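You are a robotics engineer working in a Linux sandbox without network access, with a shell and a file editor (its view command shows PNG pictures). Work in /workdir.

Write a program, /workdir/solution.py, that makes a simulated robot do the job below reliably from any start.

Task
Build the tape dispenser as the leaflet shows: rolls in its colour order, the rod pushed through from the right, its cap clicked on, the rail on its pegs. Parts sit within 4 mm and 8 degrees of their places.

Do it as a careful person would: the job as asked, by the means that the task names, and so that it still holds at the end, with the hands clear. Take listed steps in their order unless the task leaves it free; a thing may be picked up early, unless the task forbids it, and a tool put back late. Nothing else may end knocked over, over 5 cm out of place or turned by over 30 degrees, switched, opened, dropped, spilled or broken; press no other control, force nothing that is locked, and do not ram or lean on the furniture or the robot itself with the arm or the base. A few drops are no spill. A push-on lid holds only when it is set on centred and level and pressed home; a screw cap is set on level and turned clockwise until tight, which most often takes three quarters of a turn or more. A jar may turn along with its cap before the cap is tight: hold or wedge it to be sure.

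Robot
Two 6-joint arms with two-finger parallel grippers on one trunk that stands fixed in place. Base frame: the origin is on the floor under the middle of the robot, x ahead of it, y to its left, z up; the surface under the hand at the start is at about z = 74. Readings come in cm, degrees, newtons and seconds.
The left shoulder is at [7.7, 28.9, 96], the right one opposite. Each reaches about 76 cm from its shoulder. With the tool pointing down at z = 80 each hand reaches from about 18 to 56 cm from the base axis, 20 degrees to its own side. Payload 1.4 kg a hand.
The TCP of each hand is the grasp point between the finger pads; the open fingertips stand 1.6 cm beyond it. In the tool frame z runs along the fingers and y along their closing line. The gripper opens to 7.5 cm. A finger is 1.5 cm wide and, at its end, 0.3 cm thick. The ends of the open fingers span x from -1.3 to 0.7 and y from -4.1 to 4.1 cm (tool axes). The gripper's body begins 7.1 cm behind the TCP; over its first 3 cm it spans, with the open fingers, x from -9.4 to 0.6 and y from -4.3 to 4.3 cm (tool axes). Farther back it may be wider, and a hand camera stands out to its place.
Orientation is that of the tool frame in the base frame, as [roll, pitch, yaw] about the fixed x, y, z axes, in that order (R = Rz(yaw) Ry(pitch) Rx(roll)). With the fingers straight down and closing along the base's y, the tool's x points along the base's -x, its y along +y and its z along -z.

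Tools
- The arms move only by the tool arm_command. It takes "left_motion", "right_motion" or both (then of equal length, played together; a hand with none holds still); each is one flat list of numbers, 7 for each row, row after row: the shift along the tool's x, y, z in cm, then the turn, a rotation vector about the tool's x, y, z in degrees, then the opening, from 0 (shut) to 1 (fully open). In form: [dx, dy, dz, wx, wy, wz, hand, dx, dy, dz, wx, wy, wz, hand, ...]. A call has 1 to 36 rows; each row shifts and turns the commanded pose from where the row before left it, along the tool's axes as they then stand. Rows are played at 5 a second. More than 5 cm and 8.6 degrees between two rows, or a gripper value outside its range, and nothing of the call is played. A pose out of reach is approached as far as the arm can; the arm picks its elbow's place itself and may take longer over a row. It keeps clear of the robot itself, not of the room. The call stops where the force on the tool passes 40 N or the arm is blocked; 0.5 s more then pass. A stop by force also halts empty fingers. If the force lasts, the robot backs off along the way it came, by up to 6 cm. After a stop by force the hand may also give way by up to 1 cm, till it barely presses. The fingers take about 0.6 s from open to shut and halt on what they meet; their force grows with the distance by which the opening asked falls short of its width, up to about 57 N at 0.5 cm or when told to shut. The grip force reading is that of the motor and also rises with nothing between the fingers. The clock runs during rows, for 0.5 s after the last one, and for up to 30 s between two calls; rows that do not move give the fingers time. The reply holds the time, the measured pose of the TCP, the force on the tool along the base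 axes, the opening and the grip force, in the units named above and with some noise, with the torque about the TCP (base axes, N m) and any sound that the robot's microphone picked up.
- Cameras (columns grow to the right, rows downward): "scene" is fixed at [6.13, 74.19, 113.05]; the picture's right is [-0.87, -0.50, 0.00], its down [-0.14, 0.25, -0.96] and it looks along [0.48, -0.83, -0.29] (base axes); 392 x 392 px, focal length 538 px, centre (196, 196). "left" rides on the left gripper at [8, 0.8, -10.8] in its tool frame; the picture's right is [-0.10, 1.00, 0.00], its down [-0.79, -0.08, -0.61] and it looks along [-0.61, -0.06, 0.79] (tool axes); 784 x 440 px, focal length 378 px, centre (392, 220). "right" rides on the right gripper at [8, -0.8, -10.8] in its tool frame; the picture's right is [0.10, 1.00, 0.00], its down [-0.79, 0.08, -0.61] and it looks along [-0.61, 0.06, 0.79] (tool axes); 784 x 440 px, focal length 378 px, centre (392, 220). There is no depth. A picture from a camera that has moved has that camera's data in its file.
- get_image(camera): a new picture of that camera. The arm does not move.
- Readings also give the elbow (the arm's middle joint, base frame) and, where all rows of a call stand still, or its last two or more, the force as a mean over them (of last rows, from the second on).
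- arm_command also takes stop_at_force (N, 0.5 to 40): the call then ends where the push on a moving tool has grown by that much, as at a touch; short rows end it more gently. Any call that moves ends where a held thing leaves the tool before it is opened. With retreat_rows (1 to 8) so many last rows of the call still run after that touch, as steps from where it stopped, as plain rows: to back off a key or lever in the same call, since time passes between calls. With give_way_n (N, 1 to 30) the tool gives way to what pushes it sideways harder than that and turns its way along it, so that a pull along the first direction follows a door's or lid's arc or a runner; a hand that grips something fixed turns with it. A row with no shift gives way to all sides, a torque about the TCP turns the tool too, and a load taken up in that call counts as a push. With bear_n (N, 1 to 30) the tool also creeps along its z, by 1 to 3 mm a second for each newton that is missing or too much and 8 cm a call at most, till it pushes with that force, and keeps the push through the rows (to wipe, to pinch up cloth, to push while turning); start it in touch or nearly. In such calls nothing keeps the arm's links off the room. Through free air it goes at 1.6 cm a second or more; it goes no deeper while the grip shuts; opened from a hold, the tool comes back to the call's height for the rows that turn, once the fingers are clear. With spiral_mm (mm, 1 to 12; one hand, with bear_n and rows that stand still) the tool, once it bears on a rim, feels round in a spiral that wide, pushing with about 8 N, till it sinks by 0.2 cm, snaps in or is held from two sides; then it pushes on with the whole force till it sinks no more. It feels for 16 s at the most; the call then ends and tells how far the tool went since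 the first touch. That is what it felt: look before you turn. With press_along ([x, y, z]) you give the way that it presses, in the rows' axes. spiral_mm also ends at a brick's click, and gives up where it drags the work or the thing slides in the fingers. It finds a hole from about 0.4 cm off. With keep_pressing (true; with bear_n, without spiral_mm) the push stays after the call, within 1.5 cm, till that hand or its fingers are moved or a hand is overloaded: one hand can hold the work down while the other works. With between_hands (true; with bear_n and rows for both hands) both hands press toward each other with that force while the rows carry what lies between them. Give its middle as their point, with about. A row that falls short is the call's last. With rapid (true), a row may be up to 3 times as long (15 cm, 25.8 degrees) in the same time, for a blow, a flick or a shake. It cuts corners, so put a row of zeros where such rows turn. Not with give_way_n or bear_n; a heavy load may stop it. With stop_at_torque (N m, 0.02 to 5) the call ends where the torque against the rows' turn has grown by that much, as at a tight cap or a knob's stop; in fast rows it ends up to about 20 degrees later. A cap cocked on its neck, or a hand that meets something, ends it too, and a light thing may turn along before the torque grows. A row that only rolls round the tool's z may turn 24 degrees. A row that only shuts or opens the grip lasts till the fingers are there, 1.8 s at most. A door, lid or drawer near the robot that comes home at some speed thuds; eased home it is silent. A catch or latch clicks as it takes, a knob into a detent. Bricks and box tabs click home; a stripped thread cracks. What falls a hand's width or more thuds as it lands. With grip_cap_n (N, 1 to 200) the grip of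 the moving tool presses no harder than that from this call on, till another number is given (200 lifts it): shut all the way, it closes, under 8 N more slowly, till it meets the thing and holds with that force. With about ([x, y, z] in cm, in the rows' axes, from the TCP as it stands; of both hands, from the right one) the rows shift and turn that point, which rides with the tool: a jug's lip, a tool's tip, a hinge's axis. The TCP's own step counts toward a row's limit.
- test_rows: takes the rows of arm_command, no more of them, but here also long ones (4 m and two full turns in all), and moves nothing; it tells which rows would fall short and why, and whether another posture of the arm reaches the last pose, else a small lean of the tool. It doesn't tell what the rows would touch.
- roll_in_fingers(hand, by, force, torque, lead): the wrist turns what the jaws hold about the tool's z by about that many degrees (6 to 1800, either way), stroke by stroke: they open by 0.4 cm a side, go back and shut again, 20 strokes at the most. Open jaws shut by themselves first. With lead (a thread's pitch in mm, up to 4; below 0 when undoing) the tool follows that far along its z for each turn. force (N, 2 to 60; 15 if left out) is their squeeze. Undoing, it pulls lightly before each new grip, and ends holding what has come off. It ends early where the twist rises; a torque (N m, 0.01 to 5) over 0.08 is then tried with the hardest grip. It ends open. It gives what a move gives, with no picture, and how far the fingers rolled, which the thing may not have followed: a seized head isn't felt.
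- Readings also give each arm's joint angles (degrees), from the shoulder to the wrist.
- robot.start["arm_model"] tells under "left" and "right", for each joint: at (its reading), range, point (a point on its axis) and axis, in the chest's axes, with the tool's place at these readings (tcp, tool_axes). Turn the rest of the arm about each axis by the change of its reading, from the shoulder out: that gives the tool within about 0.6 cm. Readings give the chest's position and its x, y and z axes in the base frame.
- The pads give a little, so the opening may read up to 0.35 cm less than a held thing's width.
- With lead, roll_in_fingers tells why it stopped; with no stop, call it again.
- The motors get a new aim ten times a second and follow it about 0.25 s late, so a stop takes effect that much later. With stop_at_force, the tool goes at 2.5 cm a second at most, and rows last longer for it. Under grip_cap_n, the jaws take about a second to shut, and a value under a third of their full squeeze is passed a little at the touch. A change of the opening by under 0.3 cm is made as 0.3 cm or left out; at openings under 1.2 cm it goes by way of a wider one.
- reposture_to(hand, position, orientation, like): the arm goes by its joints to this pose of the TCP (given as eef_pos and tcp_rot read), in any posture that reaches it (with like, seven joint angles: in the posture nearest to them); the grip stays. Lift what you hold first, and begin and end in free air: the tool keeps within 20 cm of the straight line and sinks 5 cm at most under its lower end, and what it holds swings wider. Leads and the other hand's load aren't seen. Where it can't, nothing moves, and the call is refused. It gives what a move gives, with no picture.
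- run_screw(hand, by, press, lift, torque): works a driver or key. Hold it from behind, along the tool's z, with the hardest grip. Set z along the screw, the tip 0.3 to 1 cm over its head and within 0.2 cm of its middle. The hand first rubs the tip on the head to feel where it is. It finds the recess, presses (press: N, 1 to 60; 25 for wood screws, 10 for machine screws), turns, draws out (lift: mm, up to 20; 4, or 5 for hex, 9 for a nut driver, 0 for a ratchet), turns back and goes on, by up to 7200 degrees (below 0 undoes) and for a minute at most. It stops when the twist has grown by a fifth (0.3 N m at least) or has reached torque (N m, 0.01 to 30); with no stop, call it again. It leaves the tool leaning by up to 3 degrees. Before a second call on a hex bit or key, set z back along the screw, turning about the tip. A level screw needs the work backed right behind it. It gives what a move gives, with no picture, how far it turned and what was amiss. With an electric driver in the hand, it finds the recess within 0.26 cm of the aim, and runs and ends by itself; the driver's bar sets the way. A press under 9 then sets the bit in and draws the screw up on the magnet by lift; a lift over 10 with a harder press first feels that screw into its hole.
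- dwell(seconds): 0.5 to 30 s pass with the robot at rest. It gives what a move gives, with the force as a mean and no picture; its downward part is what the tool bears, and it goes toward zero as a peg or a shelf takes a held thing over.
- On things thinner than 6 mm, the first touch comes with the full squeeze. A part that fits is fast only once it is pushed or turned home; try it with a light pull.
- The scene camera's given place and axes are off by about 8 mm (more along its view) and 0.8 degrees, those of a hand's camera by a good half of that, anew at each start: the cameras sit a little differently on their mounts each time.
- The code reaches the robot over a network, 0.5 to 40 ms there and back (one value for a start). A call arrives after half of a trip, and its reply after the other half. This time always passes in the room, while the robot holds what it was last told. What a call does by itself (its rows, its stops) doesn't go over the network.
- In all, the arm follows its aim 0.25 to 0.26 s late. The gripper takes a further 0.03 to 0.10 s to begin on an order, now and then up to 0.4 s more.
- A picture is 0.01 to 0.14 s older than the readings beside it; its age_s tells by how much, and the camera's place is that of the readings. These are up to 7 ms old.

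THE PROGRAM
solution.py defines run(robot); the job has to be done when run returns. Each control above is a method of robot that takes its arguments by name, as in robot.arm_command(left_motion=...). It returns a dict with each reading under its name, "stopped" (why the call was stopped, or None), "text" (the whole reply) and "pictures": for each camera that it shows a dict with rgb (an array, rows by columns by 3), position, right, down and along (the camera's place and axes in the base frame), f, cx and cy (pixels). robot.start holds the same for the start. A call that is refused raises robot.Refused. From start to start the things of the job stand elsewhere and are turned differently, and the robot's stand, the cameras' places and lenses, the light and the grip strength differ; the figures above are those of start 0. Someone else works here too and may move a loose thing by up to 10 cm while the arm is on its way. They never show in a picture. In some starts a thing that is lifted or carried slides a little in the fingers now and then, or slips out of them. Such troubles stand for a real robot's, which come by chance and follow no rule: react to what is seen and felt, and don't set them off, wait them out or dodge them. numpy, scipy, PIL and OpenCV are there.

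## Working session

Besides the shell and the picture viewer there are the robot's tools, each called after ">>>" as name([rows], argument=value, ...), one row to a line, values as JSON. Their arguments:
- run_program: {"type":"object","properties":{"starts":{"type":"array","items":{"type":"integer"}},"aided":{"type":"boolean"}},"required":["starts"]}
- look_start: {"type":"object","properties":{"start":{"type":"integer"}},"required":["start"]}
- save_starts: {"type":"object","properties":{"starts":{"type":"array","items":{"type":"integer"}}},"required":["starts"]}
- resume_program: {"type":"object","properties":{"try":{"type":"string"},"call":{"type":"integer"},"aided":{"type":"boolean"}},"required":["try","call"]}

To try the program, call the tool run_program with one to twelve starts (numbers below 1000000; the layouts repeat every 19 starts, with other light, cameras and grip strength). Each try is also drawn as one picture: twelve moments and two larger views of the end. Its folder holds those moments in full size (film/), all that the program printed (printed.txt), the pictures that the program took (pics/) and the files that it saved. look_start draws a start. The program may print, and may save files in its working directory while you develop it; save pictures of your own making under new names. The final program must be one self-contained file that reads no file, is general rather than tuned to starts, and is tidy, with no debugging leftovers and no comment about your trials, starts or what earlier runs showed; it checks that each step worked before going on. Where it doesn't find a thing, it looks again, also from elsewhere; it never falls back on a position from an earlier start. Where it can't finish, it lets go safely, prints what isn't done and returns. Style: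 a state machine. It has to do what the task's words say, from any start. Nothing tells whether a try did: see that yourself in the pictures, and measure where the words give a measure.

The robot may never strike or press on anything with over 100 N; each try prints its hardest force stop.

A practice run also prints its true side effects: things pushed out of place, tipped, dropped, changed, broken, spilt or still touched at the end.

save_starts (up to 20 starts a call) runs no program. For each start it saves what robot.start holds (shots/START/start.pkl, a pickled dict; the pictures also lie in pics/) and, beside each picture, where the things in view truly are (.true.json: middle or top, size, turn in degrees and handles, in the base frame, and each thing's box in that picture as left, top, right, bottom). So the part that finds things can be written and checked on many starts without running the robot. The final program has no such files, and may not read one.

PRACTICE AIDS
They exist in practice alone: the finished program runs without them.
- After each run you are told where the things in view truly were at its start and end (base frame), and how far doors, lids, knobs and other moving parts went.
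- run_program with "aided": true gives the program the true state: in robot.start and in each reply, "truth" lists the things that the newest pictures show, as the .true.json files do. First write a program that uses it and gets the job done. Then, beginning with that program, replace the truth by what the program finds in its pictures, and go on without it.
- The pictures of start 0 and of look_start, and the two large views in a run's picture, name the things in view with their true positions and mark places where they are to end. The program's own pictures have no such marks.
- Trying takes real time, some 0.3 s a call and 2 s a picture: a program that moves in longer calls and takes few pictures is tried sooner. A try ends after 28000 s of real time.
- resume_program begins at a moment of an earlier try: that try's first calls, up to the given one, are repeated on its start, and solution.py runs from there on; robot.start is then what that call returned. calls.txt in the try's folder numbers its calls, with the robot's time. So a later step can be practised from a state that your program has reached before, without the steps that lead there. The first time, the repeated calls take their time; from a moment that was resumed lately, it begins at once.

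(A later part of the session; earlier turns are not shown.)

View /workdir/v/a.png

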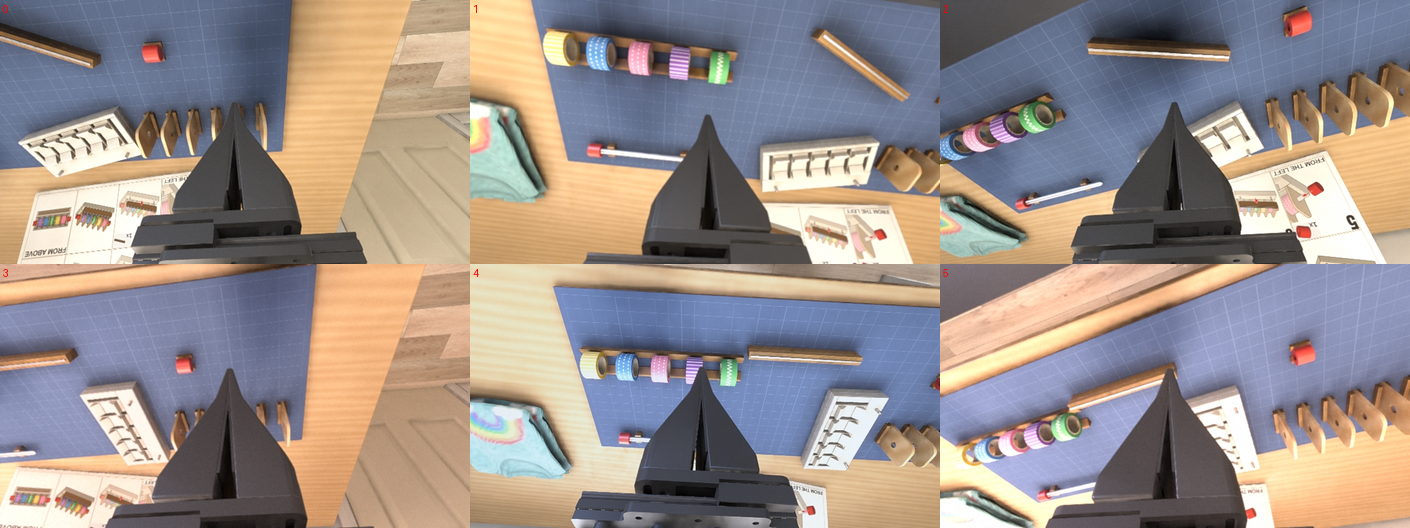

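```bash
cd /workdir; wc -l src/*; cat src/g_find.py
```

```text
   189 src/a_head.py
   151 src/b_kin.py
   235 src/c_view.py
   165 src/d_fit.py
   112 src/e_parts.py
   319 src/f_arm.py
    79 src/g_find.py
   175 src/h_scene.py
   240 src/i_hands.py
   449 src/j_job.py
  2114 total
# ---------------------------------------------------------------- finding things

CELL = 0.5


def occupancy(views, points, colour):
    """For each point: it has that colour in the pictures that see it, and none shows the mat behind it."""
    total, count, empty = np.zeros((3, len(points)), np.float32)
    for view in views:
        uv = view.project(points)
        seen = sample(view.clear(), uv) * ((points - view.pose[:3, 3]) @ view.pose[:3, 2] > 3)
        total += seen * sample(view.map(colour), uv)
        empty = np.maximum(empty, seen * sample(view.map("mat"), uv))
        count += seen
    return total / np.maximum(count, 1) * (1 - empty)


def template(shape, rest):
    """Weighted probes (point, colour, weight) inside and round a shape that lies in a resting pose."""
    probes = []
    for solid, colour in zip(shape.solids, shape.colours):
        points = apply(rest, solid.points)
        low, high = points.min(0), points.max(0)
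        xs, ys, zs = (np.linspace(a, b, 2 * int(np.clip((b - a) / 0.7, 1, max(2, min((b - a) / 1.5, 7)))) + 1)[1::2] for a, b in zip(low, high))
        inside = box(xs, ys, zs)
        inside[:, :2] += (inside[:, :2] - (low + high)[:2] / 2) * 0.1
        zs = zs[len(zs) // 2:]
        around = np.vstack([box((low[0] - 1, high[0] + 1), ys, zs), box(xs, (low[1] - 1, high[1] + 1), zs)])
        probes += [(p, colour, 1 / len(inside)) for p in inside] + [(p, colour, -0.8 / len(around)) for p in around]
    return probes


def candidates(views, shape, rest, yaws, count, taken):
    """The likeliest poses of a shape that rests somewhere on the board, best first."""
    xs, ys = (np.arange(-half + CELL, half, CELL) for half in BOARD)
    plane, layers, pad = box(xs, ys, (0,)), {}, 30
    probes = template(shape, rest)
    for point, colour, _ in probes:
        key = colour, round(point[2] / CELL)
        if key not in layers:
            layers[key] = np.pad(occupancy(views, plane + key[1] * CELL * Z, colour).reshape(len(xs), len(ys)), pad)
    scores = np.zeros((len(yaws), len(xs), len(ys)), np.float32)
    for score, yaw in zip(scores, yaws):
        cells = np.rint(apply(spin(Z, yaw), [p for p, _, _ in probes]) / CELL).astype(int)
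        for (i, j, k), (_, colour, weight) in zip(cells + [pad, pad, 0], probes):
            score += weight / len(shape.colours) * layers[colour, k][i:i + len(xs), j:j + len(ys)]
    best, found = scores.max(0), []
    for solid, pose in taken:
        corners = (apply(pose, solid.points)[:, 1::-1] - (ys[0], xs[0])) / CELL
        cv2.fillConvexPoly(best, cv2.convexHull(np.rint(corners).astype(np.int32)), 0)
    while len(found) < count and best.max() > 0.15:
        i, j = np.unravel_index(best.argmax(), best.shape)
        found.append(flat(xs[i], ys[j], yaws[scores[:, i, j].argmax()]) @ rest)
        best[max(i - 3, 0):i + 4, max(j - 3, 0):j + 4] = 0
    return found


def leaflet_orders(view):
    """The colour orders, left to right, of the rows of five rolls that the leaflet shows in a picture."""
    u, v = np.meshgrid(np.arange(view.size[0]), np.arange(view.size[1]))
    ground = view.onto(np.c_[u.ravel(), v.ravel()], 0).reshape(*u.shape, 3)
    paper = cv2.blur(view.map("white"), (61, 61)) > 0.25
    region = (ground[..., 0] > BOARD[0] + 3) & paper & (view.clear() > 0)
    patches = []
    for colour in ROLL_COLOURS:
        mask = cv2.morphologyEx(((view.map(colour) > 0.5) & region).astype(np.uint8), cv2.MORPH_CLOSE, square(3))
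        _, _, stats, centres = cv2.connectedComponentsWithStats(cv2.morphologyEx(mask, cv2.MORPH_OPEN, square(3)))
        patches.append([centres[i + 1] for i in np.argsort(-stats[1:, 4])[:5] if stats[i + 1, 4] > 25])
    orders = []
    for row in map(np.array, itertools.product(*patches)):
        if np.ptp(row, axis=0).max() < 160:
            rays = view.rays(row) @ view.pose[:3, :3].T
            order = np.argsort(-np.arctan2(rays[:, 1], rays[:, 0]))
            steps = np.diff(row[order], axis=0)
            if np.linalg.norm(steps - steps.mean(0), axis=1).max() < 0.4 * np.linalg.norm(steps.mean(0)):
                orders.append(tuple(ROLL_COLOURS[i] for i in order))
    return orders
```

```bash
cd /workdir; cat src/j_job.py
```

```text
# ---------------------------------------------------------------- the job

# Stations of the left hand, mirrored for the right: distance from the robot, place along the board, yaw and pitch.
SURVEY = ((26, 26, 0, -5), (32, 42, -90, -5), (33, 18, -90, 0), (25, 8, -15, 0))
SEARCH = ((22, 14, -40, -20), (36, 8, 0, -10), (36, 24, -30, -10), (24, 36, 20, -15))
ROD_SHOWN = shift(0, -21, 2) @ ROD_SEAT
SITE_YAW = -5   # spares the right wrist while it holds the rod far out


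class Job(Hands):
    """One method for each state."""

    def __init__(self, robot):
        super().__init__(robot)
        self.robot, self.start, self.order = robot, robot.start, None
        self.based = self.homed = self.clicked = self.checked = False
        self.drag, self.faults = 0.0, []
        self.head_grasp = Grasp(0, self.right, pinch((0, -10, -0.4), 0, 90, 40, -12), 2.4, 4.0)
        self.cap_grasp = Grasp(0, self.left, pinch((0, 0.3, -0.4), 0, -90, 45), 2.4, 4.0)

    def get_bearings(self):
        """Ties both hand cameras to the board."""
        for arm in self.arms:
            arm.find_mount(View(self.start["pictures"][arm.hand]))
        self.lookouts = []
        for arm in self.arms:
            for x, y, yaw, pitch in ((26, 26, 0, -5), (27, 34, 0, -5), (27, 18, 10, 0), (32, 38, 0, 0), (30, 42, -20, 0)):
                pose = shift(x, y * arm.side, 99) @ tool_axes(yaw * arm.side, pitch)
                arm.swing(arm.kin.inverse(pose), opening=0 if arm.mount is not None else OPEN)
                view = self.look(arm)
                if view.fixed:
                    self.lookouts.append(view)
                    break
            else:
                raise Trouble("the %s camera does not find the board" % arm.hand)
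        return "survey"

    def roaming(self):
        """The arms that hold nothing that is built in."""
        return [arm for arm in self.arms if not arm.load or arm.load.seat is None]

    def survey(self):
        """Looks over the whole board with the free hands and finds every part; at first it also reads the leaflet."""
        views, self.lookouts = self.lookouts, []
        for arm in self.roaming():
            self.park(arm)
        for stations in (SURVEY[bool(views):], SEARCH):
            for arm in self.roaming():
                for x, y, yaw, pitch in stations:
                    pose = shift(self.spot(x, 0)[0, 3], y * arm.side, 20 + 4 * bool(arm.load)) @ tool_axes(yaw * arm.side, pitch)
                    self.travel(arm, self.nearest(arm, pose), None if arm.load else 0)
                    views += [view for view in [self.look(arm)] if view.fixed]
                self.park(arm)
            self.find_parts(views)
            readings = collections.Counter(order for view in views * (not self.order) for order in leaflet_orders(view))
            note(readings)  #dev
            if not self.lost() and (self.order or readings):
                break
        else:
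            raise Trouble("the %s is not to be seen" % ([part.name for part in self.lost()] + ["leaflet"])[0])
        if not self.order:
            self.order = readings.most_common(1)[0][0]
            for part in self.parts:
                if part.rack:
                    x, y, z = part.rack
                    self.racks.append((Solid(box((-x, x), (-y, y), (0, z))), flat(*part.pose[:2, 3], yaw_of(part.pose))))

    def find_parts(self, views):
        for part in self.parts:
            if part.pose is not None and part.seat is None and all(arm.load is not part for arm in self.arms):
                try:
                    self.relocate(part, views)
                except Trouble:
                    part.pose = None
                    self.set_base(self.base.pose)
        self.search(views)

    def site_cost(self, pose):
        """How ill a place suits the work on the base."""
        x, y, _ = apply(inverse(self.left.cal.robot), pose[:3, 3])
        block = BASE.at(pose)[:1]
        room = clearance(block, self.bodies([self.base, self.rail]), 2.5)
        blocked = clearance(block, RAIL.at(self.rail.pose)) < 2.5
        return ((x - 32) / 4) ** 2 + ((y - 2.5) / 2.5) ** 2 + ((yaw_of(pose) - SITE_YAW) / 3) ** 2 + (2.5 - room) ** 3 + 1.5 * blocked

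    def place_base(self):
        """Brings the base square before the robot with its pegs in front; tells whether it is there."""
        sites = [self.spot(x, y, SITE_YAW) for x in range(28, 40) for y in range(0, 9)]
        costs = [self.site_cost(site) for site in sites]
        site = sites[np.argmin(costs)]
        good = self.site_cost(self.base.pose) < min(costs) + 1.2
        block = BASE.at(self.base.pose if good else site)[:1]
        note("site", site[:3, 3], min(costs), self.site_cost(self.base.pose))  #dev
        if clearance(block, RAIL.at(self.rail.pose)) < (1.8 if good else 2.5):
            spots = self.free_spots(self.rail, range(22, 46, 2), range(-30, 40, 4), (0, 180), 3.5)
            goals = [(0.03 * sum(apart(pose, self.rail.pose) * np.array([1, 0.1])) + 0.1 * max(pose[0, 3] - site[0, 3], 0), pose)
                     for pose in spots if clearance(block, RAIL.at(pose), 4) >= 3.5]
            self.convey(self.rail, self.rail_grasps(), sorted(goals, key=lambda goal: goal[0])[:30], 30)
        elif not good:
            self.convey(self.base, self.base_grasps(), [(0, site)], 200)
        else:
            self.based = True

    def base_grasps(self):
        across = [Grasp(abs(y) / 3 + pitch / 60, arm, pinch((AXIS_X, y, DECK + 0.45), 0, yaw, pitch), 4.94, 6.6)
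                  for arm in self.arms for y in CRADLES[1:4] for yaw in (90, -90) for pitch in (0, 20, 35)]
        along = [Grasp(1.5 + pitch / 60, arm, pinch((-0.4, 0, DECK + 0.45), 0, yaw, pitch), 2.5, 3.0)
                 for arm in self.arms for yaw in (0, 180) for pitch in (0, 20, 35)]
        return across + along

    def rail_grasps(self):
        return [Grasp(abs(pitch - 10) / 60, arm, pinch((0, 0, 0.0), 0, yaw, pitch), 1.4, 3.2)
                for arm in self.arms for yaw in (90, -90) for pitch in (-10, 10, 30)]

    def set_divider(self):
        slot = min(y for y in SLOTS if not any(d.seat is not None and abs(d.seat[1, 3] - y) < 1 for d in self.dividers))
        part = min((d for d in self.dividers if d.seat is None), key=lambda d: d.pose[1, 3])
        seat = shift(AXIS_X, slot, AXIS_Z)
        over = shift(z=3.1) @ seat
        grasps = [Grasp(abs(pitch - 20) / 30, self.left, pinch((0, 0, 0.5), 0, -90, pitch), 5.6, 7.0) for pitch in (5, 20)]
        grasp = self.choose(part, grasps, [self.base.pose @ seat])
        arm = grasp.arm
        self.take(part, grasp, 30, 2.5)
        self.travel(arm, arm.joints(self.base.pose @ shift(z=0.5) @ over @ grasp.tool))
        self.poise(arm, lambda: self.base.pose @ over, box((-2.8, 2.8), (0,), (-3.7, 0)), (0.1, 0.08, 0.3))
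        self.guide(arm, [shift(z=-0.15) @ seat], 2.5)
        self.let_go(arm, 5)
        self.check_seat(part, seat, [self.look(arm)], LEAN, HINGE)

    def set_roll(self):
        part, y = next((roll, y) for colour, y in zip(self.order[::-1], CRADLES[::-1]) for roll in self.rolls
                       if roll.name.startswith(colour) and roll.seat is None)

        def cornered(aside, height, tilt):
            return shift(AXIS_X, y + aside, TOP + height) @ spin(X, tilt) @ shift(0, 1.25, 2.2)

        over, low = cornered(-0.45, 0.7, 20), cornered(-1.25, -3.3, 0)
        grasps = [Grasp(abs(pitch - 8) / 30, self.right, pinch((0, 0, 1.35), 0, 0, pitch), 2.5, 4.2) for pitch in (-5, 8, 20, 35)]
        grasp = self.choose(part, grasps, [self.base.pose @ over, self.base.pose @ low])
        arm = grasp.arm
        self.take(part, grasp, 15, 2.5)
        self.travel(arm, arm.joints(self.base.pose @ shift(z=0.7) @ over @ grasp.tool))
        for push in (2.1, 2.4, 2.7):
            self.poise(arm, lambda: self.base.pose @ over, np.array([(0, -1.25, -2.2)]), (0.25, 0.15, 0.25))
            if self.guide(arm, [cornered(-0.45, -0.55, 20), cornered(0.2 - push, -0.55, 20), cornered(-push, -0.55, 0),
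                                cornered(-push, -1.3, 0)], 2.5)[2] < 0.6 and self.guide(arm, [cornered(-1.25, -2, 0), low], 2.5)[2] < 0.6:
                break
            arm.line(shift(z=TOP + 3.5 - (arm.pose @ arm.hold)[2, 3]) @ arm.pose)
        else:
            raise Trouble("the %s does not go between its dividers" % part.name)
        self.let_go(arm, 3)
        self.check_seat(part, shift(AXIS_X, y, ROLL_Z), [self.look(arm)], (0.2, 0.25, 0.3, 2, 0, 2))

    def row(self):
        """The built-in dividers from right to left."""
        return sorted(self.dividers, key=lambda part: part.place[1, 3])

    def take_rod(self):
        """The left hand holds the rod while the right changes from a grasp that reaches it to one that threads it."""
        if self.left.load is not self.rod:
            grasps = [Grasp((20 - pitch + roll) / 40, self.right, pinch((0, -9.8, -0.5), 0, 90, pitch, roll), 2.4, 4.0)
                      for pitch in (0, 10, 20) for roll in (0, 10)]
            grasp = self.choose(self.rod, grasps, [self.base.pose @ ROD_SHOWN])
            self.take(self.rod, grasp, 200, 3)
            self.travel(self.right, self.right.joints(self.base.pose @ ROD_SHOWN @ grasp.tool))
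            self.sight_load(self.right, [self.look(self.right)])
            self.rod.spread = CARRIED
            self.seize(self.rod, Grasp(0, self.left, pinch((0, 7.5, -0.9), 0, -90, 25), 1.0, 3.5), 200)
        if self.right.load:
            self.let_go(self.right, 3)
        self.seize(self.rod, self.head_grasp, 200)
        self.let_go(self.left, 3)

    def aim_rod(self):
        """Lines the rod up with the holes and feels its tip into the first."""
        arm, before = self.right, shift(y=-20.6) @ ROD_SEAT
        self.travel(arm, arm.joints(self.base.pose @ shift(0, -1, 0.5) @ before @ inverse(arm.hold)))
        self.watch(self.left, (AXIS_X, -10, AXIS_Z), -10, 20, 22)
        self.poise(arm, lambda: self.base.pose @ shift(x=self.row()[0].seat[0, 3] - AXIS_X) @ before,
                   np.array([(0, 10.7, 0), (0, -9.7, 0)]), np.array([(0.12, 0.4, 0.12), (0.3, 0.4, 0.3)]), 1.5 * Y, self.left)
        tru(self, "poised")  #dev
        self.steady(self.row()[0])
        press = self.drive_rod(-18.5, self.row()[0], 4)
        if press.short > 0.5:
            self.guide(arm, [before], 3)
            raise Trouble("the rod misses the first hole")
        self.rod.seat, self.rod.place, self.rod.spread = inverse(self.base.pose) @ self.rod.pose, ROD_SEAT, THREADED

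    def steady(self, part):
        """Pinches a built-in divider by its top, which stands it upright."""
        arm = self.left
        grasp, rise = Grasp(0, arm, pinch((0, 0, 2.5), 0, 0, 10), 0.5, 3.0), shift(z=2.8)
        if arm.load is not part:
            if arm.load:
                self.let_go(arm, 2.8)
            self.travel(arm, arm.joints(rise @ self.base.pose @ part.place @ grasp.tool), grasp.opening)
            self.track_base([self.look(arm)])
            self.close_on(part, grasp, self.base.pose @ part.place @ grasp.tool, rise, 200)
            tru(self, "steady")  #dev

    def bear(self, arm, seat, sign=1):
        """A push, or pull, along the rod by the hand that holds its head or its cap."""
        middle = apply(arm.hold, (0, -9.7 if arm.load is self.rod else 0, 0))
        return Push(arm, self.base.pose @ seat @ inverse(arm.hold), middle, -sign * arm.side * self.base.pose[:3, 1])

    def sight_hands(self):
        """Looks where the base and the held parts have got to."""
        self.track_base([self.look(arm, free=not arm.load) for arm in self.arms])
        for arm in self.arms:
            if arm.load:
                self.check_grip(arm)
        tru(self, "relaxed")  #dev
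        note("rod at", difference(self.base.pose @ ROD_SEAT, self.rod.pose) * [1, 1, 1, 57, 57, 57])  #dev

    def drive_rod(self, depth, divider, most, known=0.0):
        """Moves the rod to so far beyond its seat while the left hand bears down on a divider, and so on the base."""
        self.steady(divider)
        sign = np.sign(depth - self.rod_depth())
        down = self.base.pose[:3, :3] @ unit(np.array([0, -0.3 * sign, -1]))
        press = Press(self.bear(self.right, shift(z=-0.05) @ ROD_SEAT, sign), Weight(self.left, self.left.pose, self.left.hold[:3, 3], down), 4)
        press.close(sign * depth, 1.5, most, known)
        self.sight_hands()
        return press

    def rod_depth(self):
        return (inverse(self.base.pose @ ROD_SEAT) @ self.rod.pose)[1, 3]

    def holes_passed(self):
        return int((SLOTS < ROD_SEAT[1, 3] + self.rod_depth() + 9.8).sum())

    def push_rod(self):
        """Pushes the rod through one more hole. It sits tight, and would lever a loose divider out of its slot."""
        self.hold_end(self.rod)
        passed, row = self.holes_passed(), self.row()
        depth, most = SLOTS[-1 - passed] + 1.7 - 10.7 - ROD_SEAT[1, 3], self.drag + 6 if passed else 26
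        for divider in (row[max(passed - 1, 0)], row[passed]):
            press = self.drive_rod(depth, divider, most, self.drag)
            if self.holes_passed() > passed:
                self.drag = self.drag if passed else press.force
                return
            if passed:
                self.drive_rod(depth - 2.8, divider, most)
        raise Trouble("the rod does not go through a hole")

    def home_rod(self):
        """Pushes the rod a little too far, since drawing it back rights the divider that it has dragged over."""
        self.hold_end(self.rod)
        for extra in (2, 5):
            self.drive_rod(0.55, self.row()[4], self.drag + extra, self.drag)
            if self.rod_depth() > -0.15:
                break
        else:
            raise Trouble("the rod does not go home")
        for _ in range(2):
            if self.rod_depth() > 0.12:
                self.right.line(shift(*-(0.1 + self.rod_depth()) * self.base.pose[:3, 1]) @ self.right.pose, free=False)
                self.sight_hands()
        self.let_go(self.right, 3)
        self.let_go(self.left, 3)
        self.homed = True

    def headroom(self, arm, seat):
        """How far short of its seat the load must stop for the fingers to stay off the outer dividers."""
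        outer = [body for y in SLOTS[[0, -1]] for body in DIVIDER.at(shift(AXIS_X, y, AXIS_Z))]
        return next(short for short in np.arange(0, 8, 0.1) if short > 7.8 or clearance(
            finger_solids(shift(y=arm.side * short) @ seat @ inverse(arm.hold), arm.width), outer, 0.1) >= 0.1)

    def hold_end(self, part):
        """Takes the built-in rod by its head, or its cap, with the hand leaning away from the dividers."""
        grasp = self.head_grasp if part is self.rod else self.cap_grasp
        arm = grasp.arm
        if arm.load is part and self.headroom(arm, part.place) < 0.45:
            return
        if arm.load:
            self.let_go(arm, 3)
        self.seize(part, grasp, 200 if part is self.rod else 50)

    def rod_end(self):
        """The pose of the cap when it is home on the rod, as the rod lies in the last hole."""
        x, _, z = self.row()[-1].seat[:3, 3]
        return shift(x, CAP_SEAT[1, 3] + self.rod_depth(), z)

    def set_cap(self):
        """Slides the cap onto the rod's tip."""
        self.hold_end(self.rod)
        grasps = [Grasp((32 - pitch) / 20, self.left, pinch((0, 0.35, pitch / 100 - 0.44), 0, -90, pitch), 2.4, 4.0)
                  for pitch in (10, 20, 26, 32)]
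        grasp = self.choose(self.cap, grasps, [self.base.pose @ CAP_SEAT])
        arm, before = grasp.arm, shift(y=2.4)
        self.take(self.cap, grasp, 50, 3)
        self.travel(arm, arm.joints(self.base.pose @ shift(0, 2.5, 0.5) @ before @ self.rod_end() @ grasp.tool))
        self.poise(arm, lambda: self.base.pose @ before @ self.rod_end(), np.array([(0, -1.1, 0)]), (0.08, 0.3, 0.08), -1.5 * Y)
        tru(self, "poised")  #dev
        if self.press_cap(-max(self.headroom(arm, CAP_SEAT) - 0.5 - self.rod_depth(), 0.2), 10).short > 0.7:
            self.guide(arm, [before @ self.rod_end()], 3)
            raise Trouble("the cap does not slide onto the rod")
        self.cap.seat, self.cap.place, self.cap.spread = inverse(self.base.pose) @ self.cap.pose, CAP_SEAT, CAPPED

    def press_cap(self, depth, most):
        press = Press(self.bear(self.left, self.rod_end()), self.bear(self.right, shift(y=self.rod_depth()) @ ROD_SEAT))
        press.close(depth, 1.4, most)
        self.clicked = press.snapped
        self.sight_hands()
        return press

    def click_cap(self):
        """Presses cap and head toward each other till the cap is heard to click."""
        self.hold_end(self.rod)
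        self.hold_end(self.cap)
        self.press_cap(1.5, 32)
        if not self.clicked:
            raise Trouble("the cap does not click")

    def set_rail(self):
        """Lowers the rail onto its pegs, watched from the side by the other hand."""
        grasps = [Grasp(pitch / 30, arm, pinch((0, -y * arm.side, 0.55), 0, -90 * arm.side, pitch), 1.4, 3.0)
                  for arm in self.arms for pitch, y in ((5, 0.5), (15, 1.25))]
        grasp = self.choose(self.rail, grasps, [self.base.pose @ RAIL_SEAT])
        arm, watcher, over = grasp.arm, self.other(grasp.arm), shift(z=1.9) @ RAIL_SEAT
        self.take(self.rail, grasp, 40, 2.5)
        self.travel(arm, arm.joints(self.base.pose @ shift(-1.5, 0, 1) @ over @ grasp.tool))
        self.watch(watcher, (PEG_X, PEG_Y * watcher.side, 4), -55 * watcher.side, 35, 25)
        self.poise(arm, lambda: self.base.pose @ over, box((0,), (-PEG_Y, PEG_Y), (-1.3,)), (0.08, 0.08, 0.25), watcher=watcher)
        tru(self, "poised")  #dev
        self.guide(arm, [shift(z=0.2) @ RAIL_SEAT], 2)
        tru(self, "down")  #dev
        push = Push(arm, self.base.pose @ RAIL_SEAT @ inverse(arm.hold), arm.hold[:3, 3], -Z)
        for most in (4, 10, 18):
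            Press(push).close(0.5, 2, most)
            if push.depth > -0.35:
                break
        else:
            self.guide(arm, [over], 3)
            raise Trouble("the rail does not go onto its pegs")
        self.let_go(arm, 4, 2.0)
        self.check_seat(self.rail, RAIL_SEAT, [self.look(arm), self.look(watcher)], SEATED)
        self.checked = False

    def inspect(self):
        """Stands leaning dividers upright, which centres the rolls too, and measures all that is built in."""
        for arm in self.arms:
            if arm.load:
                self.let_go(arm, 4)
        self.park(self.right)
        untouched = list(self.dividers)
        while True:
            self.watch(self.left, (AXIS_X, 0, AXIS_Z), 0, 5, 24)
            view = self.look(self.left)
            self.track_base([view])
            tru(self, "inspect")  #dev
            leaning = [part for part in self.row() if part in untouched and apart(part.seat, part.place)[1] > 3.5]
            if not leaning:
                break
            self.steady(leaning[0])
            self.let_go(self.left, 2.8)
            untouched.remove(leaning[0])
        self.park(self.left)
        self.faults = []
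        for part in self.parts:
            if part.seat is not None:
                fit = self.fit(part, part.pose, SEATED, [view])
                far, angle = apart(self.base.pose @ part.place, fit.pose)
                note("final", part.name, difference(self.base.pose @ part.place, fit.pose) * [1, 1, 1, 57, 57, 57], fit.support, fit.count)  #dev
                if fit.support < 0.5 or far > 0.4 or angle > 8:
                    self.faults.append("the %s is not seen to sit in its place" % part.name)
        self.checked = True

    def lift_clear(self, arm):
        if self.height(arm, arm.q) < 10:
            arm.line(shift(z=10.5 - self.height(arm, arm.q)) @ arm.pose)

    def recover(self):
        """Frees the hands of what is lost or built in, but for a rod that needs support, and lifts them clear."""
        for arm in self.arms:
            if arm.load and not self.holds(arm):
                if arm.load.seat is None and self.other(arm).load is not arm.load:
                    arm.load.pose = None
                arm.load = None
                arm.grip(arm.grasp.opening)
        for arm in self.arms:
            if arm.load and arm.load.seat is not None and (arm.load is not self.rod or self.homed):
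                self.let_go(arm, 4)
        if self.left.load and self.left.load is self.right.load:
            self.let_go(self.left, 4)
        for arm in self.roaming():
            self.lift_clear(arm)
        return "survey"

    def give_up(self):
        """Sets down what the hands still carry, and lifts them clear."""
        for arm in self.arms:
            try:
                if arm.load and arm.load.seat is None:
                    self.put_down(arm)
            except (Trouble, self.robot.Refused) as trouble:
                print("put_down: %s" % trouble)
            try:
                if arm.load:
                    self.let_go(arm, 4)
                self.lift_clear(arm)
            except (Trouble, self.robot.Refused) as trouble:
                print("lift_clear: %s" % trouble)

    def next_state(self):
        if not self.based:
            return "place_base"
        for state, parts in (("set_divider", self.dividers), ("set_roll", self.rolls)):
            if any(part.seat is None for part in parts):
                return state
        if self.rod.seat is None:
            ready = self.right.load is self.rod and self.right.grasp is self.head_grasp and not self.left.load
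            return "aim_rod" if ready else "take_rod"
        if not self.homed:
            return "push_rod" if self.holes_passed() < 5 else "home_rod"
        if self.cap.seat is None:
            return "set_cap"
        if not self.clicked:
            return "click_cap"
        if not self.checked:
            return "inspect"
        return "set_rail" if self.rail.seat is None else None

    def undone(self):
        steps = ["the %s is not built in" % part.name for part in self.parts[1:] if part.seat is None]
        steps += ["the rod is not home"] * (not self.homed) + ["the cap is not clicked on"] * (not self.clicked)
        return list(dict.fromkeys(steps + self.faults))

    def run(self, state="get_bearings"):
        """Goes from state to state till all is done, or till one stage has taken too many tries."""
        tries = collections.Counter()
        while state:
            checkpoint(self, state)  #dev
            stage = sum(part.seat is not None for part in self.parts)
            tries[stage] += 1
            if tries[stage] > 25 or tries[stage, "troubles"] > 4:
                self.give_up()
                break
            try:
                state = getattr(self, state)() or self.next_state()
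            except (Trouble, self.robot.Refused) as trouble:
                note("TROUBLE", state, trouble)  #dev
                print("%s: %s" % (state, trouble))
                tries[stage, "troubles"] += 1
                state = "recover" if state != "get_bearings" else state
        print("Not done: %s." % "; ".join(self.undone()) if self.undone() else "The dispenser is built.")


def run(robot):
    Job(robot).run()
```

```bash
cd /workdir; cat src/a_head.py src/c_view.py
```

```text
"""Builds the washi tape dispenser from its leaflet with two soft arms.

All lengths are in cm. Work is done in the frame of the blue board: origin in the middle of
its top, x away from the robot, y to the left. The board's printed grid gives the true pose
of a hand camera in every picture, and the parts are located by fitting their outlines.
"""
import collections
import itertools

import cv2
import numpy as np
from scipy.spatial import ConvexHull

EYE = np.eye(3)
X, Y, Z = EYE


np.set_printoptions(precision=2, suppress=True, linewidth=200)  #dev
LOG, KEEP, TRACE = [], [], []  #dev
def note(*a): LOG.append(" ".join("%.2f" % x if isinstance(x, float) else str(x) for x in a))  #dev
class Trouble(Exception):
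    """A step did not work; the state machine looks again and decides what to do."""


# ---------------------------------------------------------------- geometry

def cross(a, b):
    return np.array([a[1] * b[2] - a[2] * b[1], a[2] * b[0] - a[0] * b[2], a[0] * b[1] - a[1] * b[0]])


def unit(v):
    return v / max(np.linalg.norm(v), 1e-12)


def turn(w):
    """Rotation matrix of a rotation vector in radians."""
    return cv2.Rodrigues(np.asarray(w, float))[0]


def rotvec(R):
    w = np.array([R[2, 1] - R[1, 2], R[0, 2] - R[2, 0], R[1, 0] - R[0, 1]]) / 2
    s, c = np.linalg.norm(w), (np.trace(R) - 1) / 2
    if s < 1e-3 and c < 0:
        return cv2.Rodrigues(np.ascontiguousarray(R))[0].ravel()
    return w * (np.arctan2(s, c) / s if s > 1e-9 else 1.0)


def frame(R=EYE, p=(0, 0, 0)):
    T = np.eye(4)
    T[:3, :3], T[:3, 3] = R, p
    return T


def shift(x=0.0, y=0.0, z=0.0):
    return frame(p=(x, y, z))


def spin(axis, degrees):
    return frame(turn(np.asarray(axis) * np.radians(degrees)))


def flat(x, y, yaw, z=0.0):
    return shift(x, y, z) @ spin(Z, yaw)


def inverse(T):
    return frame(T[:3, :3].T, -T[:3, :3].T @ T[:3, 3])


def apply(T, points):
    return np.asarray(points, float) @ T[:3, :3].T + T[:3, 3]


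def difference(A, B):
    """Shift and rotation vector, in the outer axes, that take pose A to pose B."""
    return np.concatenate([B[:3, 3] - A[:3, 3], rotvec(B[:3, :3] @ A[:3, :3].T)])


def nudge(T, d):
    return frame(turn(d[3:]) @ T[:3, :3], T[:3, 3] + d[:3])


def apart(A, B):
    """Distance in cm and angle in degrees between two poses."""
    d = difference(A, B)
    return np.linalg.norm(d[:3]), np.degrees(np.linalg.norm(d[3:]))


def between(A, B, speed):
    """Poses on the straight way from A to B, one for each row of a move at that speed in cm/s."""
    way, (far, angle) = difference(A, B), apart(A, B)
    return [nudge(A, s * way) for s in np.linspace(0, 1, int(max(far * 5 / speed, angle / 4)) + 2)[1:]]


def yaw_of(T):
    return np.degrees(np.arctan2(-T[0, 1], T[1, 1]))


def levelled(T):
    """The pose turned about its own y axis till its x axis is level."""
    return T @ spin(Y, np.degrees(np.arctan2(T[2, 0], T[2, 2])))


def wrap(degrees, period=360.0):
    return (degrees + period / 2) % period - period / 2


def angle_about(axis, a, b):
    return np.arctan2(axis @ cross(a, b), a @ b - (a @ axis) * (b @ axis))


def square_up(M):
    u, _, v = np.linalg.svd(np.asarray(M, float))
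    return u @ v


def box(x, y, z):
    return np.array(list(itertools.product(x, y, z)), float)


def ring(radius, y, count=24, centre=(0.0, 0.0)):
    """Points of a circle about an axis along y."""
    a = np.arange(count) * 2 * np.pi / count
    return np.c_[centre[0] + radius * np.cos(a), np.full(count, y), centre[1] + radius * np.sin(a)]


def drum(radius, y0, y1, count=24):
    return np.vstack([ring(radius, y0, count), ring(radius, y1, count)])


class Solid:
    """A convex body."""

    def __init__(self, points):
        points = np.asarray(points, float)
        hull = ConvexHull(points)
        self.points = points[hull.vertices]
        self.planes = np.unique(hull.equations.round(5), axis=0)
        self.centre = self.points.mean(0)
        self.radius = np.linalg.norm(self.points - self.centre, axis=1).max()
        edges = [points[hull.simplices[i, k - 1]] - points[hull.simplices[i, k - 2]]
                 for i, row in enumerate(hull.neighbors) for k, j in enumerate(row)
                 if hull.equations[i, :3] @ hull.equations[j, :3] < 0.9999]
        directions = []
        for edge in map(unit, sorted(edges, key=lambda e: -e @ e)):
            if len(directions) < 6 and all(abs(edge @ d) < 0.999 for d in directions):
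                directions.append(edge)
        self.directions = np.array(directions)

    def gap(self, other, pose):
        """Lower bound of the distance to another body at a pose in this one's frame; negative in overlap."""
        R = pose[:3, :3]
        crossed = np.cross(self.directions[:, None], other.directions @ R.T).reshape(-1, 3)
        lengths = np.linalg.norm(crossed, axis=1)
        points = apply(pose, other.points)
        axes = np.vstack([self.planes[:, :3], other.planes[:, :3] @ R.T, unit(points.mean(0) - self.centre),
                          crossed[lengths > 0.05] / lengths[lengths > 0.05, None]])
        mine, theirs = self.points @ axes.T, points @ axes.T
        return max((theirs.min(0) - mine.max(0)).max(), (mine.min(0) - theirs.max(0)).max())

    def blocks(self, eye, points, margin):
        """Which of the sight lines from the eye to the points pass through the body."""
        height = self.planes[:, :3] @ eye + self.planes[:, 3] - margin
        rate = (points - eye) @ self.planes[:, :3].T
        t = -height / np.where(np.abs(rate) < 1e-9, 1e-9, rate)
        enter = np.where(rate < 0, t, 0).max(1)
        leave = np.where(rate >= 0, t, 1).min(1)
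        return enter < leave


def clearance(these, those, enough=3.0):
    """The least distance between two lists of (solid, pose), or `enough` if it is more."""
    if not these or not those:
        return enough
    a, b = (np.array([[*apply(T, s.centre), s.radius] for s, T in group]) for group in (these, those))
    bounds = np.linalg.norm(a[:, None, :3] - b[:, :3], axis=2) - a[:, None, 3] - b[:, 3]
    least = enough
    for i, j in zip(*np.unravel_index(np.argsort(bounds, axis=None), bounds.shape)):
        if bounds[i, j] >= least:
            break
        relative = inverse(these[i][1]) @ those[j][1]
        for one, other, T in ((these[i][0], those[j][0], relative), (those[j][0], these[i][0], inverse(relative))):
            if (one.planes @ np.r_[apply(T, other.centre), 1]).max() - other.radius >= least:
                break
        else:
            least = min(least, these[i][0].gap(those[j][0], relative))
    return least


# ---------------------------------------------------------------- pictures

GRID = 2.0
BOARD = np.array([17.0, 43.0])
MAT_COLOUR = np.array([101.0, 120.0, 158.0])


def sample(image, uv):
    """Bilinear samples at pixel coordinates; zero outside the picture."""
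    points = (uv.reshape(-1, 2) - 0.5).clip(-9999, 9999).astype(np.float32)
    padded = np.zeros((-(-max(len(points), 1) // 1000) * 1000, 2), np.float32)
    padded[:len(points)] = points
    out = cv2.remap(image, padded.reshape(-1, 1000, 2), None, cv2.INTER_LINEAR, borderValue=0)
    return out.reshape((-1,) + image.shape[2:])[:len(points)].reshape(uv.shape[:-1] + image.shape[2:])


def ramp(value, low, high):
    return np.clip((value - low) / (high - low), 0, 1)


def square(size):
    return np.ones((size, size), np.uint8)


class View:
    """One picture of a hand camera, with the camera's pose and the fingers in front of it."""

    def __init__(self, picture):
        self.raw = np.asarray(picture["rgb"])[..., :3].astype(np.float32)
        self.f, self.centre = picture["f"], np.array([picture["cx"], picture["cy"]])
        self.size = np.array(self.raw.shape[1::-1])
        self.given = frame(square_up(np.array([picture[k] for k in ("right", "down", "along")]).T), picture["position"])
        self.pose, self.fixed, self.fingers, self.tool = None, False, [], None
        self.rgb = self.balanced()
        smooth = np.log(cv2.GaussianBlur(self.rgb, (0, 0), 1.0) + 8)
        self.warm = smooth[..., 0] - smooth[..., 2]
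        self.tint = smooth[..., 0] + smooth[..., 2] - 2 * smooth[..., 1]
        self.hue, self.chroma = np.degrees(np.arctan2(self.tint, self.warm)), np.hypot(self.tint, self.warm)
        self.light = smooth[..., 1] - np.log(MAT_COLOUR[1] + 8)
        self.maps = {}

    def stand(self, tool, mount, width):
        """Sets the pose of the hand that took the picture."""
        self.tool, self.pose = tool, tool @ mount
        self.fingers = finger_solids(tool, width) + [(PALM, tool)]

    def balanced(self):
        """The picture scaled so that the mat has about its standard colour."""
        small = cv2.GaussianBlur(self.raw, (0, 0), 2)[::4, ::4] + 4
        r, g, b = cv2.split(small)
        mat = (b > 1.33 * r) & (b > 1.15 * g) & (g > r) & (g < 1.4 * r) & (b > 80)
        if mat.sum() < 300:
            return self.raw
        gain = (MAT_COLOUR + 4) / np.median(small[mat], axis=0)
        return self.raw * (gain[1] * (gain / gain[1]) ** 0.6).astype(np.float32)

    def map(self, colour):
        """How much each pixel looks like that material, from 0 to 1."""
        if colour not in self.maps:
            self.maps[colour] = COLOURS[colour](self).astype(np.float32)
        return self.maps[colour]

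    def hued(self, low, high, chroma):
        half = (high - low) / 2
        return (1 - ramp(np.abs(wrap(self.hue - low - half)), half - 3, half + 3)) * ramp(self.chroma, 0.8 * chroma, 1.2 * chroma)

    def rays(self, uv):
        return np.c_[(uv - self.centre) / self.f, np.ones(len(uv))]

    def project(self, points, pose=None):
        local = apply(inverse(self.pose if pose is None else pose), points)
        return self.centre + self.f * local[..., :2] / np.maximum(local[..., 2:], 0.5)

    def inside(self, uv, border=2):
        return ((uv > border) & (uv < self.size - border)).all(-1)

    def onto(self, uv, z, pose=None):
        """Where the sight lines of these pixels meet the level z."""
        pose = self.pose if pose is None else pose
        rays = self.rays(uv) @ pose[:3, :3].T
        return pose[:3, 3] + rays * ((z - pose[2, 3]) / np.minimum(rays[:, 2], -1e-3))[:, None]

    def clear(self):
        """The pixels that the hands do not cover."""
        if "clear" not in self.maps:
            mask = np.ones(self.raw.shape[:2], np.uint8)
            for solid, T in self.fingers:
                points = apply(T, solid.points)
                if apply(inverse(self.pose), points)[:, 2].max() > 2:
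                    cv2.fillConvexPoly(mask, cv2.convexHull(self.project(points).clip(-9999, 9999).astype(np.int32)), 0)
            self.maps["clear"] = cv2.erode(mask, square(11)).astype(np.float32)
        return self.maps["clear"]

    def hidden(self, points, others=(), margin=0.12, fingers=True):
        """Which points lie behind the fingers or behind one of the (solid, pose) pairs."""
        eye, out = self.pose[:3, 3], np.zeros(len(points), bool)
        rays = points - eye
        rays = rays / np.linalg.norm(rays, axis=1, keepdims=True)
        for solid, T in itertools.chain(self.fingers if fingers else (), others):
            middle = apply(T, solid.centre) - eye
            close = middle @ middle - np.maximum(rays @ middle, 0) ** 2 < (solid.radius + 3 * abs(margin)) ** 2
            if close.any():
                back = inverse(T)
                out[close] |= solid.blocks(apply(back, eye), apply(back, points[close]), margin)
        return out


def band(value, low, high, soft):
    return ramp(value, low - soft, low + soft) * (1 - ramp(value, high - soft, high + soft))


COLOURS = {
    "mat": lambda v: v.hued(143, 179, 0.24) * (1 - ramp(v.chroma, 0.6, 0.7)) * ramp(v.light, -1.3, -1.0),
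    "white": lambda v: band(v.warm, -0.17, 0.24, 0.05) * band(v.tint, -0.17, 0.14, 0.04) * ramp(v.light, -0.6, -0.3),
    "steel": lambda v: band(v.warm, -0.2, 0.4, 0.05) * band(v.tint, -0.17, 0.14, 0.04) * ramp(v.light, -0.6, -0.3),
    "wood": lambda v: np.maximum(v.hued(-22, 20, 0.25), v.hued(-50, 20, 0.13) * ramp(v.raw[..., 0], 240, 250)),
    "glare": lambda v: ramp(v.light, 0.3, 0.5) * (1 - ramp(v.chroma, 0.15, 0.3)),
    "dark": lambda v: band(v.warm, -0.33, 0.33, 0.05) * (1 - ramp(v.light, 0.0, 0.25)),
    "red": lambda v: v.hued(26, 56, 0.42),
    "pink": lambda v: v.hued(56, 93, 0.17),
    "purple": lambda v: v.hued(95, 136, 0.24),
    "blue": lambda v: np.maximum(v.hued(180, 228, 0.2), v.hued(162, 200, 0.62)),
    "green": lambda v: v.hued(234, 292, 0.22),
    "yellow": lambda v: v.hued(298, 338, 0.2),
}


def grid_points(view):
    """Sub-pixel points on the mat's thin bright lines, with the lines' normals."""
    mat = cv2.morphologyEx((view.map("mat") > 0.5).astype(np.uint8), cv2.MORPH_CLOSE, square(3))
    mat = cv2.erode(mat, square(7), borderValue=0) > 0
    if mat.sum() < 2000:
        return np.zeros((0, 2)), np.zeros((0, 2))
    grey = cv2.GaussianBlur(np.log(view.raw[..., :2].sum(2) + 30), (0, 0), 1.1)
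    gx, gy = (cv2.Sobel(grey, cv2.CV_32F, i, 1 - i) / 8 for i in (1, 0))
    xx, xy, yy = (cv2.Sobel(grey, cv2.CV_32F, i, 2 - i) / 4 for i in (2, 1, 0))
    angle = np.arctan2(cv2.GaussianBlur(2 * gx * gy, (0, 0), 3), cv2.GaussianBlur(gx * gx - gy * gy, (0, 0), 3)) / 2
    nx, ny = np.cos(angle), np.sin(angle)
    crest = -(xx * nx * nx + 2 * xy * nx * ny + yy * ny * ny)
    offset = (gx * nx + gy * ny) / np.maximum(crest, 1e-6)
    on = mat & (crest > max(2.6 * np.median(np.abs((xx - yy)[mat])), 0.002)) & (np.abs(offset) < 0.6)
    rows, columns = np.nonzero(on)
    normals = np.c_[nx[on], ny[on]]
    return np.c_[columns, rows] + 0.5 + normals * offset[on][:, None], normals


def grid_fix(view, guess):
    """The camera's pose from the grid, true up to whole cells; None if the grid is not clear."""
    uv, normals = grid_points(view)
    if len(uv) < 200:
        return None
    R, t, rays = guess[:3, :3], guess[:3, 3], view.rays(uv)
    planes = np.cross(rays, np.c_[-normals[:, 1], normals[:, 0], np.zeros(len(uv))])
    planes /= np.linalg.norm(planes, axis=1, keepdims=True)
    for scale in (0.2, 0.15, 0.1, 0.07, 0.05):
        turned = planes @ R.T
        along = np.abs(turned[:, :2]).argmin(1)
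        error, J = turned[np.arange(len(uv)), along], np.cross(turned, EYE[along])[:, 2]
        weighted = J / (1 + (error / scale) ** 2) ** 2
        R = turn(-Z * (weighted @ error) / (weighted @ J + 0.3)) @ R
    keep = (np.abs(error) < 0.17) & (rays @ R[2] < -0.3 * np.linalg.norm(rays, axis=1))
    rays, across = rays[keep], 1 - along[keep]
    if min((across == 0).sum(), (across == 1).sum()) < 50:
        return None
    index = np.arange(len(rays))
    few = np.concatenate([index[across == k][::max(1, (across == k).sum() // 350)] for k in (0, 1)])
    heights = t[2] + np.arange(-2.5, 2.51, 0.1)

    def regularity(rotation):
        d = rays[few] @ rotation.T
        waves = np.exp(-2j * np.pi / GRID * heights[:, None] * d[np.arange(len(few)), across[few]] / d[:, 2])
        sums = np.array([waves[:, across[few] == k].mean(1) for k in (0, 1)])
        i = np.abs(sums).sum(0).argmax()
        return np.abs(sums[:, i]).sum(), rotation, heights[i], -np.angle(sums[:, i]) * GRID / 2 / np.pi

    def most_regular(rotations):
        return max(map(regularity, rotations), key=lambda result: result[0])

    for tilts in ((0,), np.arange(-4, 5) * 0.026):
        best = most_regular(turn([a, b, 0]) @ R for a in tilts for b in tilts)
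        for step in (0.02, 0.01, 0.005):
            for _ in range(4):
                tried = most_regular(turn(s * step * a) @ best[1] for a in EYE for s in (1, -1))
                if tried[0] <= best[0]:
                    break
                best = tried
        if best[0] > 1.7:
            break
    _, R, height, phase = best
    t = np.r_[phase + GRID * np.round((t[:2] - phase) / GRID), height]
    for scale in (5, 4, 3, 2, 1.5, 1, 0.7, 0.5, 0.5):
        d = rays @ R.T
        on_line = t - d * (t[2] / d[:, 2])[:, None]
        on_line[index, across] = np.round(on_line[index, across] / GRID) * GRID
        direction = EYE[1 - across]
        planes = np.cross(on_line - t, direction)
        pixels = view.f / np.linalg.norm((planes @ R)[:, :2], axis=1)
        error = (planes * d).sum(1) * pixels
        J = np.c_[-np.cross(direction, d), np.cross(d, planes)] * pixels[:, None]
        weighted = J.T / (1 + (error / scale) ** 2) ** 2
        information = weighted @ J + np.diag([1, 1, 1, 100, 100, 100])
        step = -np.linalg.solve(information, weighted @ error)
        t, R = t + step[:3], turn(step[3:]) @ R
    good = np.abs(error) < 1
    clear = min(good[across == k].mean() for k in (0, 1)) > 0.6
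    if not clear or np.sqrt(np.diag(np.linalg.inv(information))[:3].max()) > 0.1:
        return None
    return frame(R, t)


def edge_cells(view, pose):
    """By how many cells the pose is off along x and along y, where a rim of the board shows it."""
    mat = cv2.morphologyEx(view.map("mat"), cv2.MORPH_CLOSE, square(3)) * view.clear()
    table = ramp(view.warm, -0.1, 0.1) * view.clear()
    _, labels, stats, _ = cv2.connectedComponentsWithStats((cv2.erode(mat, square(7)) > 0.5).astype(np.uint8))
    u, v = np.meshgrid(np.arange(4, view.size[0], 8), np.arange(4, view.size[1], 8))
    solid = (labels[v, u] > 0) & (stats[labels[v, u], 4] > 2500)
    ground = view.onto(np.c_[u[solid], v[solid]], 0, pose)
    ground = ground[np.linalg.norm(ground - pose[:3, 3], axis=1) < 3 * pose[2, 3]]
    cells = [None, None]
    for k in (0, 1) if len(ground) > 50 else ():
        best = 8.0
        run = np.arange(ground[:, 1 - k].min(), ground[:, 1 - k].max(), 0.5)
        for sign in (1, -1):
            outer = np.sort(sign * ground[:, k])[-4]
            for rim in 1 + GRID * (np.floor((outer - 1) / GRID) + np.arange(3)):
                points = np.zeros((3, len(run), 3))
                points[..., 1 - k], points[..., k] = run, sign * (rim + np.array([[-0.45], [0.45], [1.5]]))
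                uv = view.project(points, pose)
                length = 0.5 * (sample(mat, uv[0]) * (1 - sample(mat, uv[1])) * sample(table, uv[2]) > 0.5).sum()
                if length > best:
                    best, cells[k] = length, int(round(sign * (BOARD[k] - rim) / GRID))
    return cells
```

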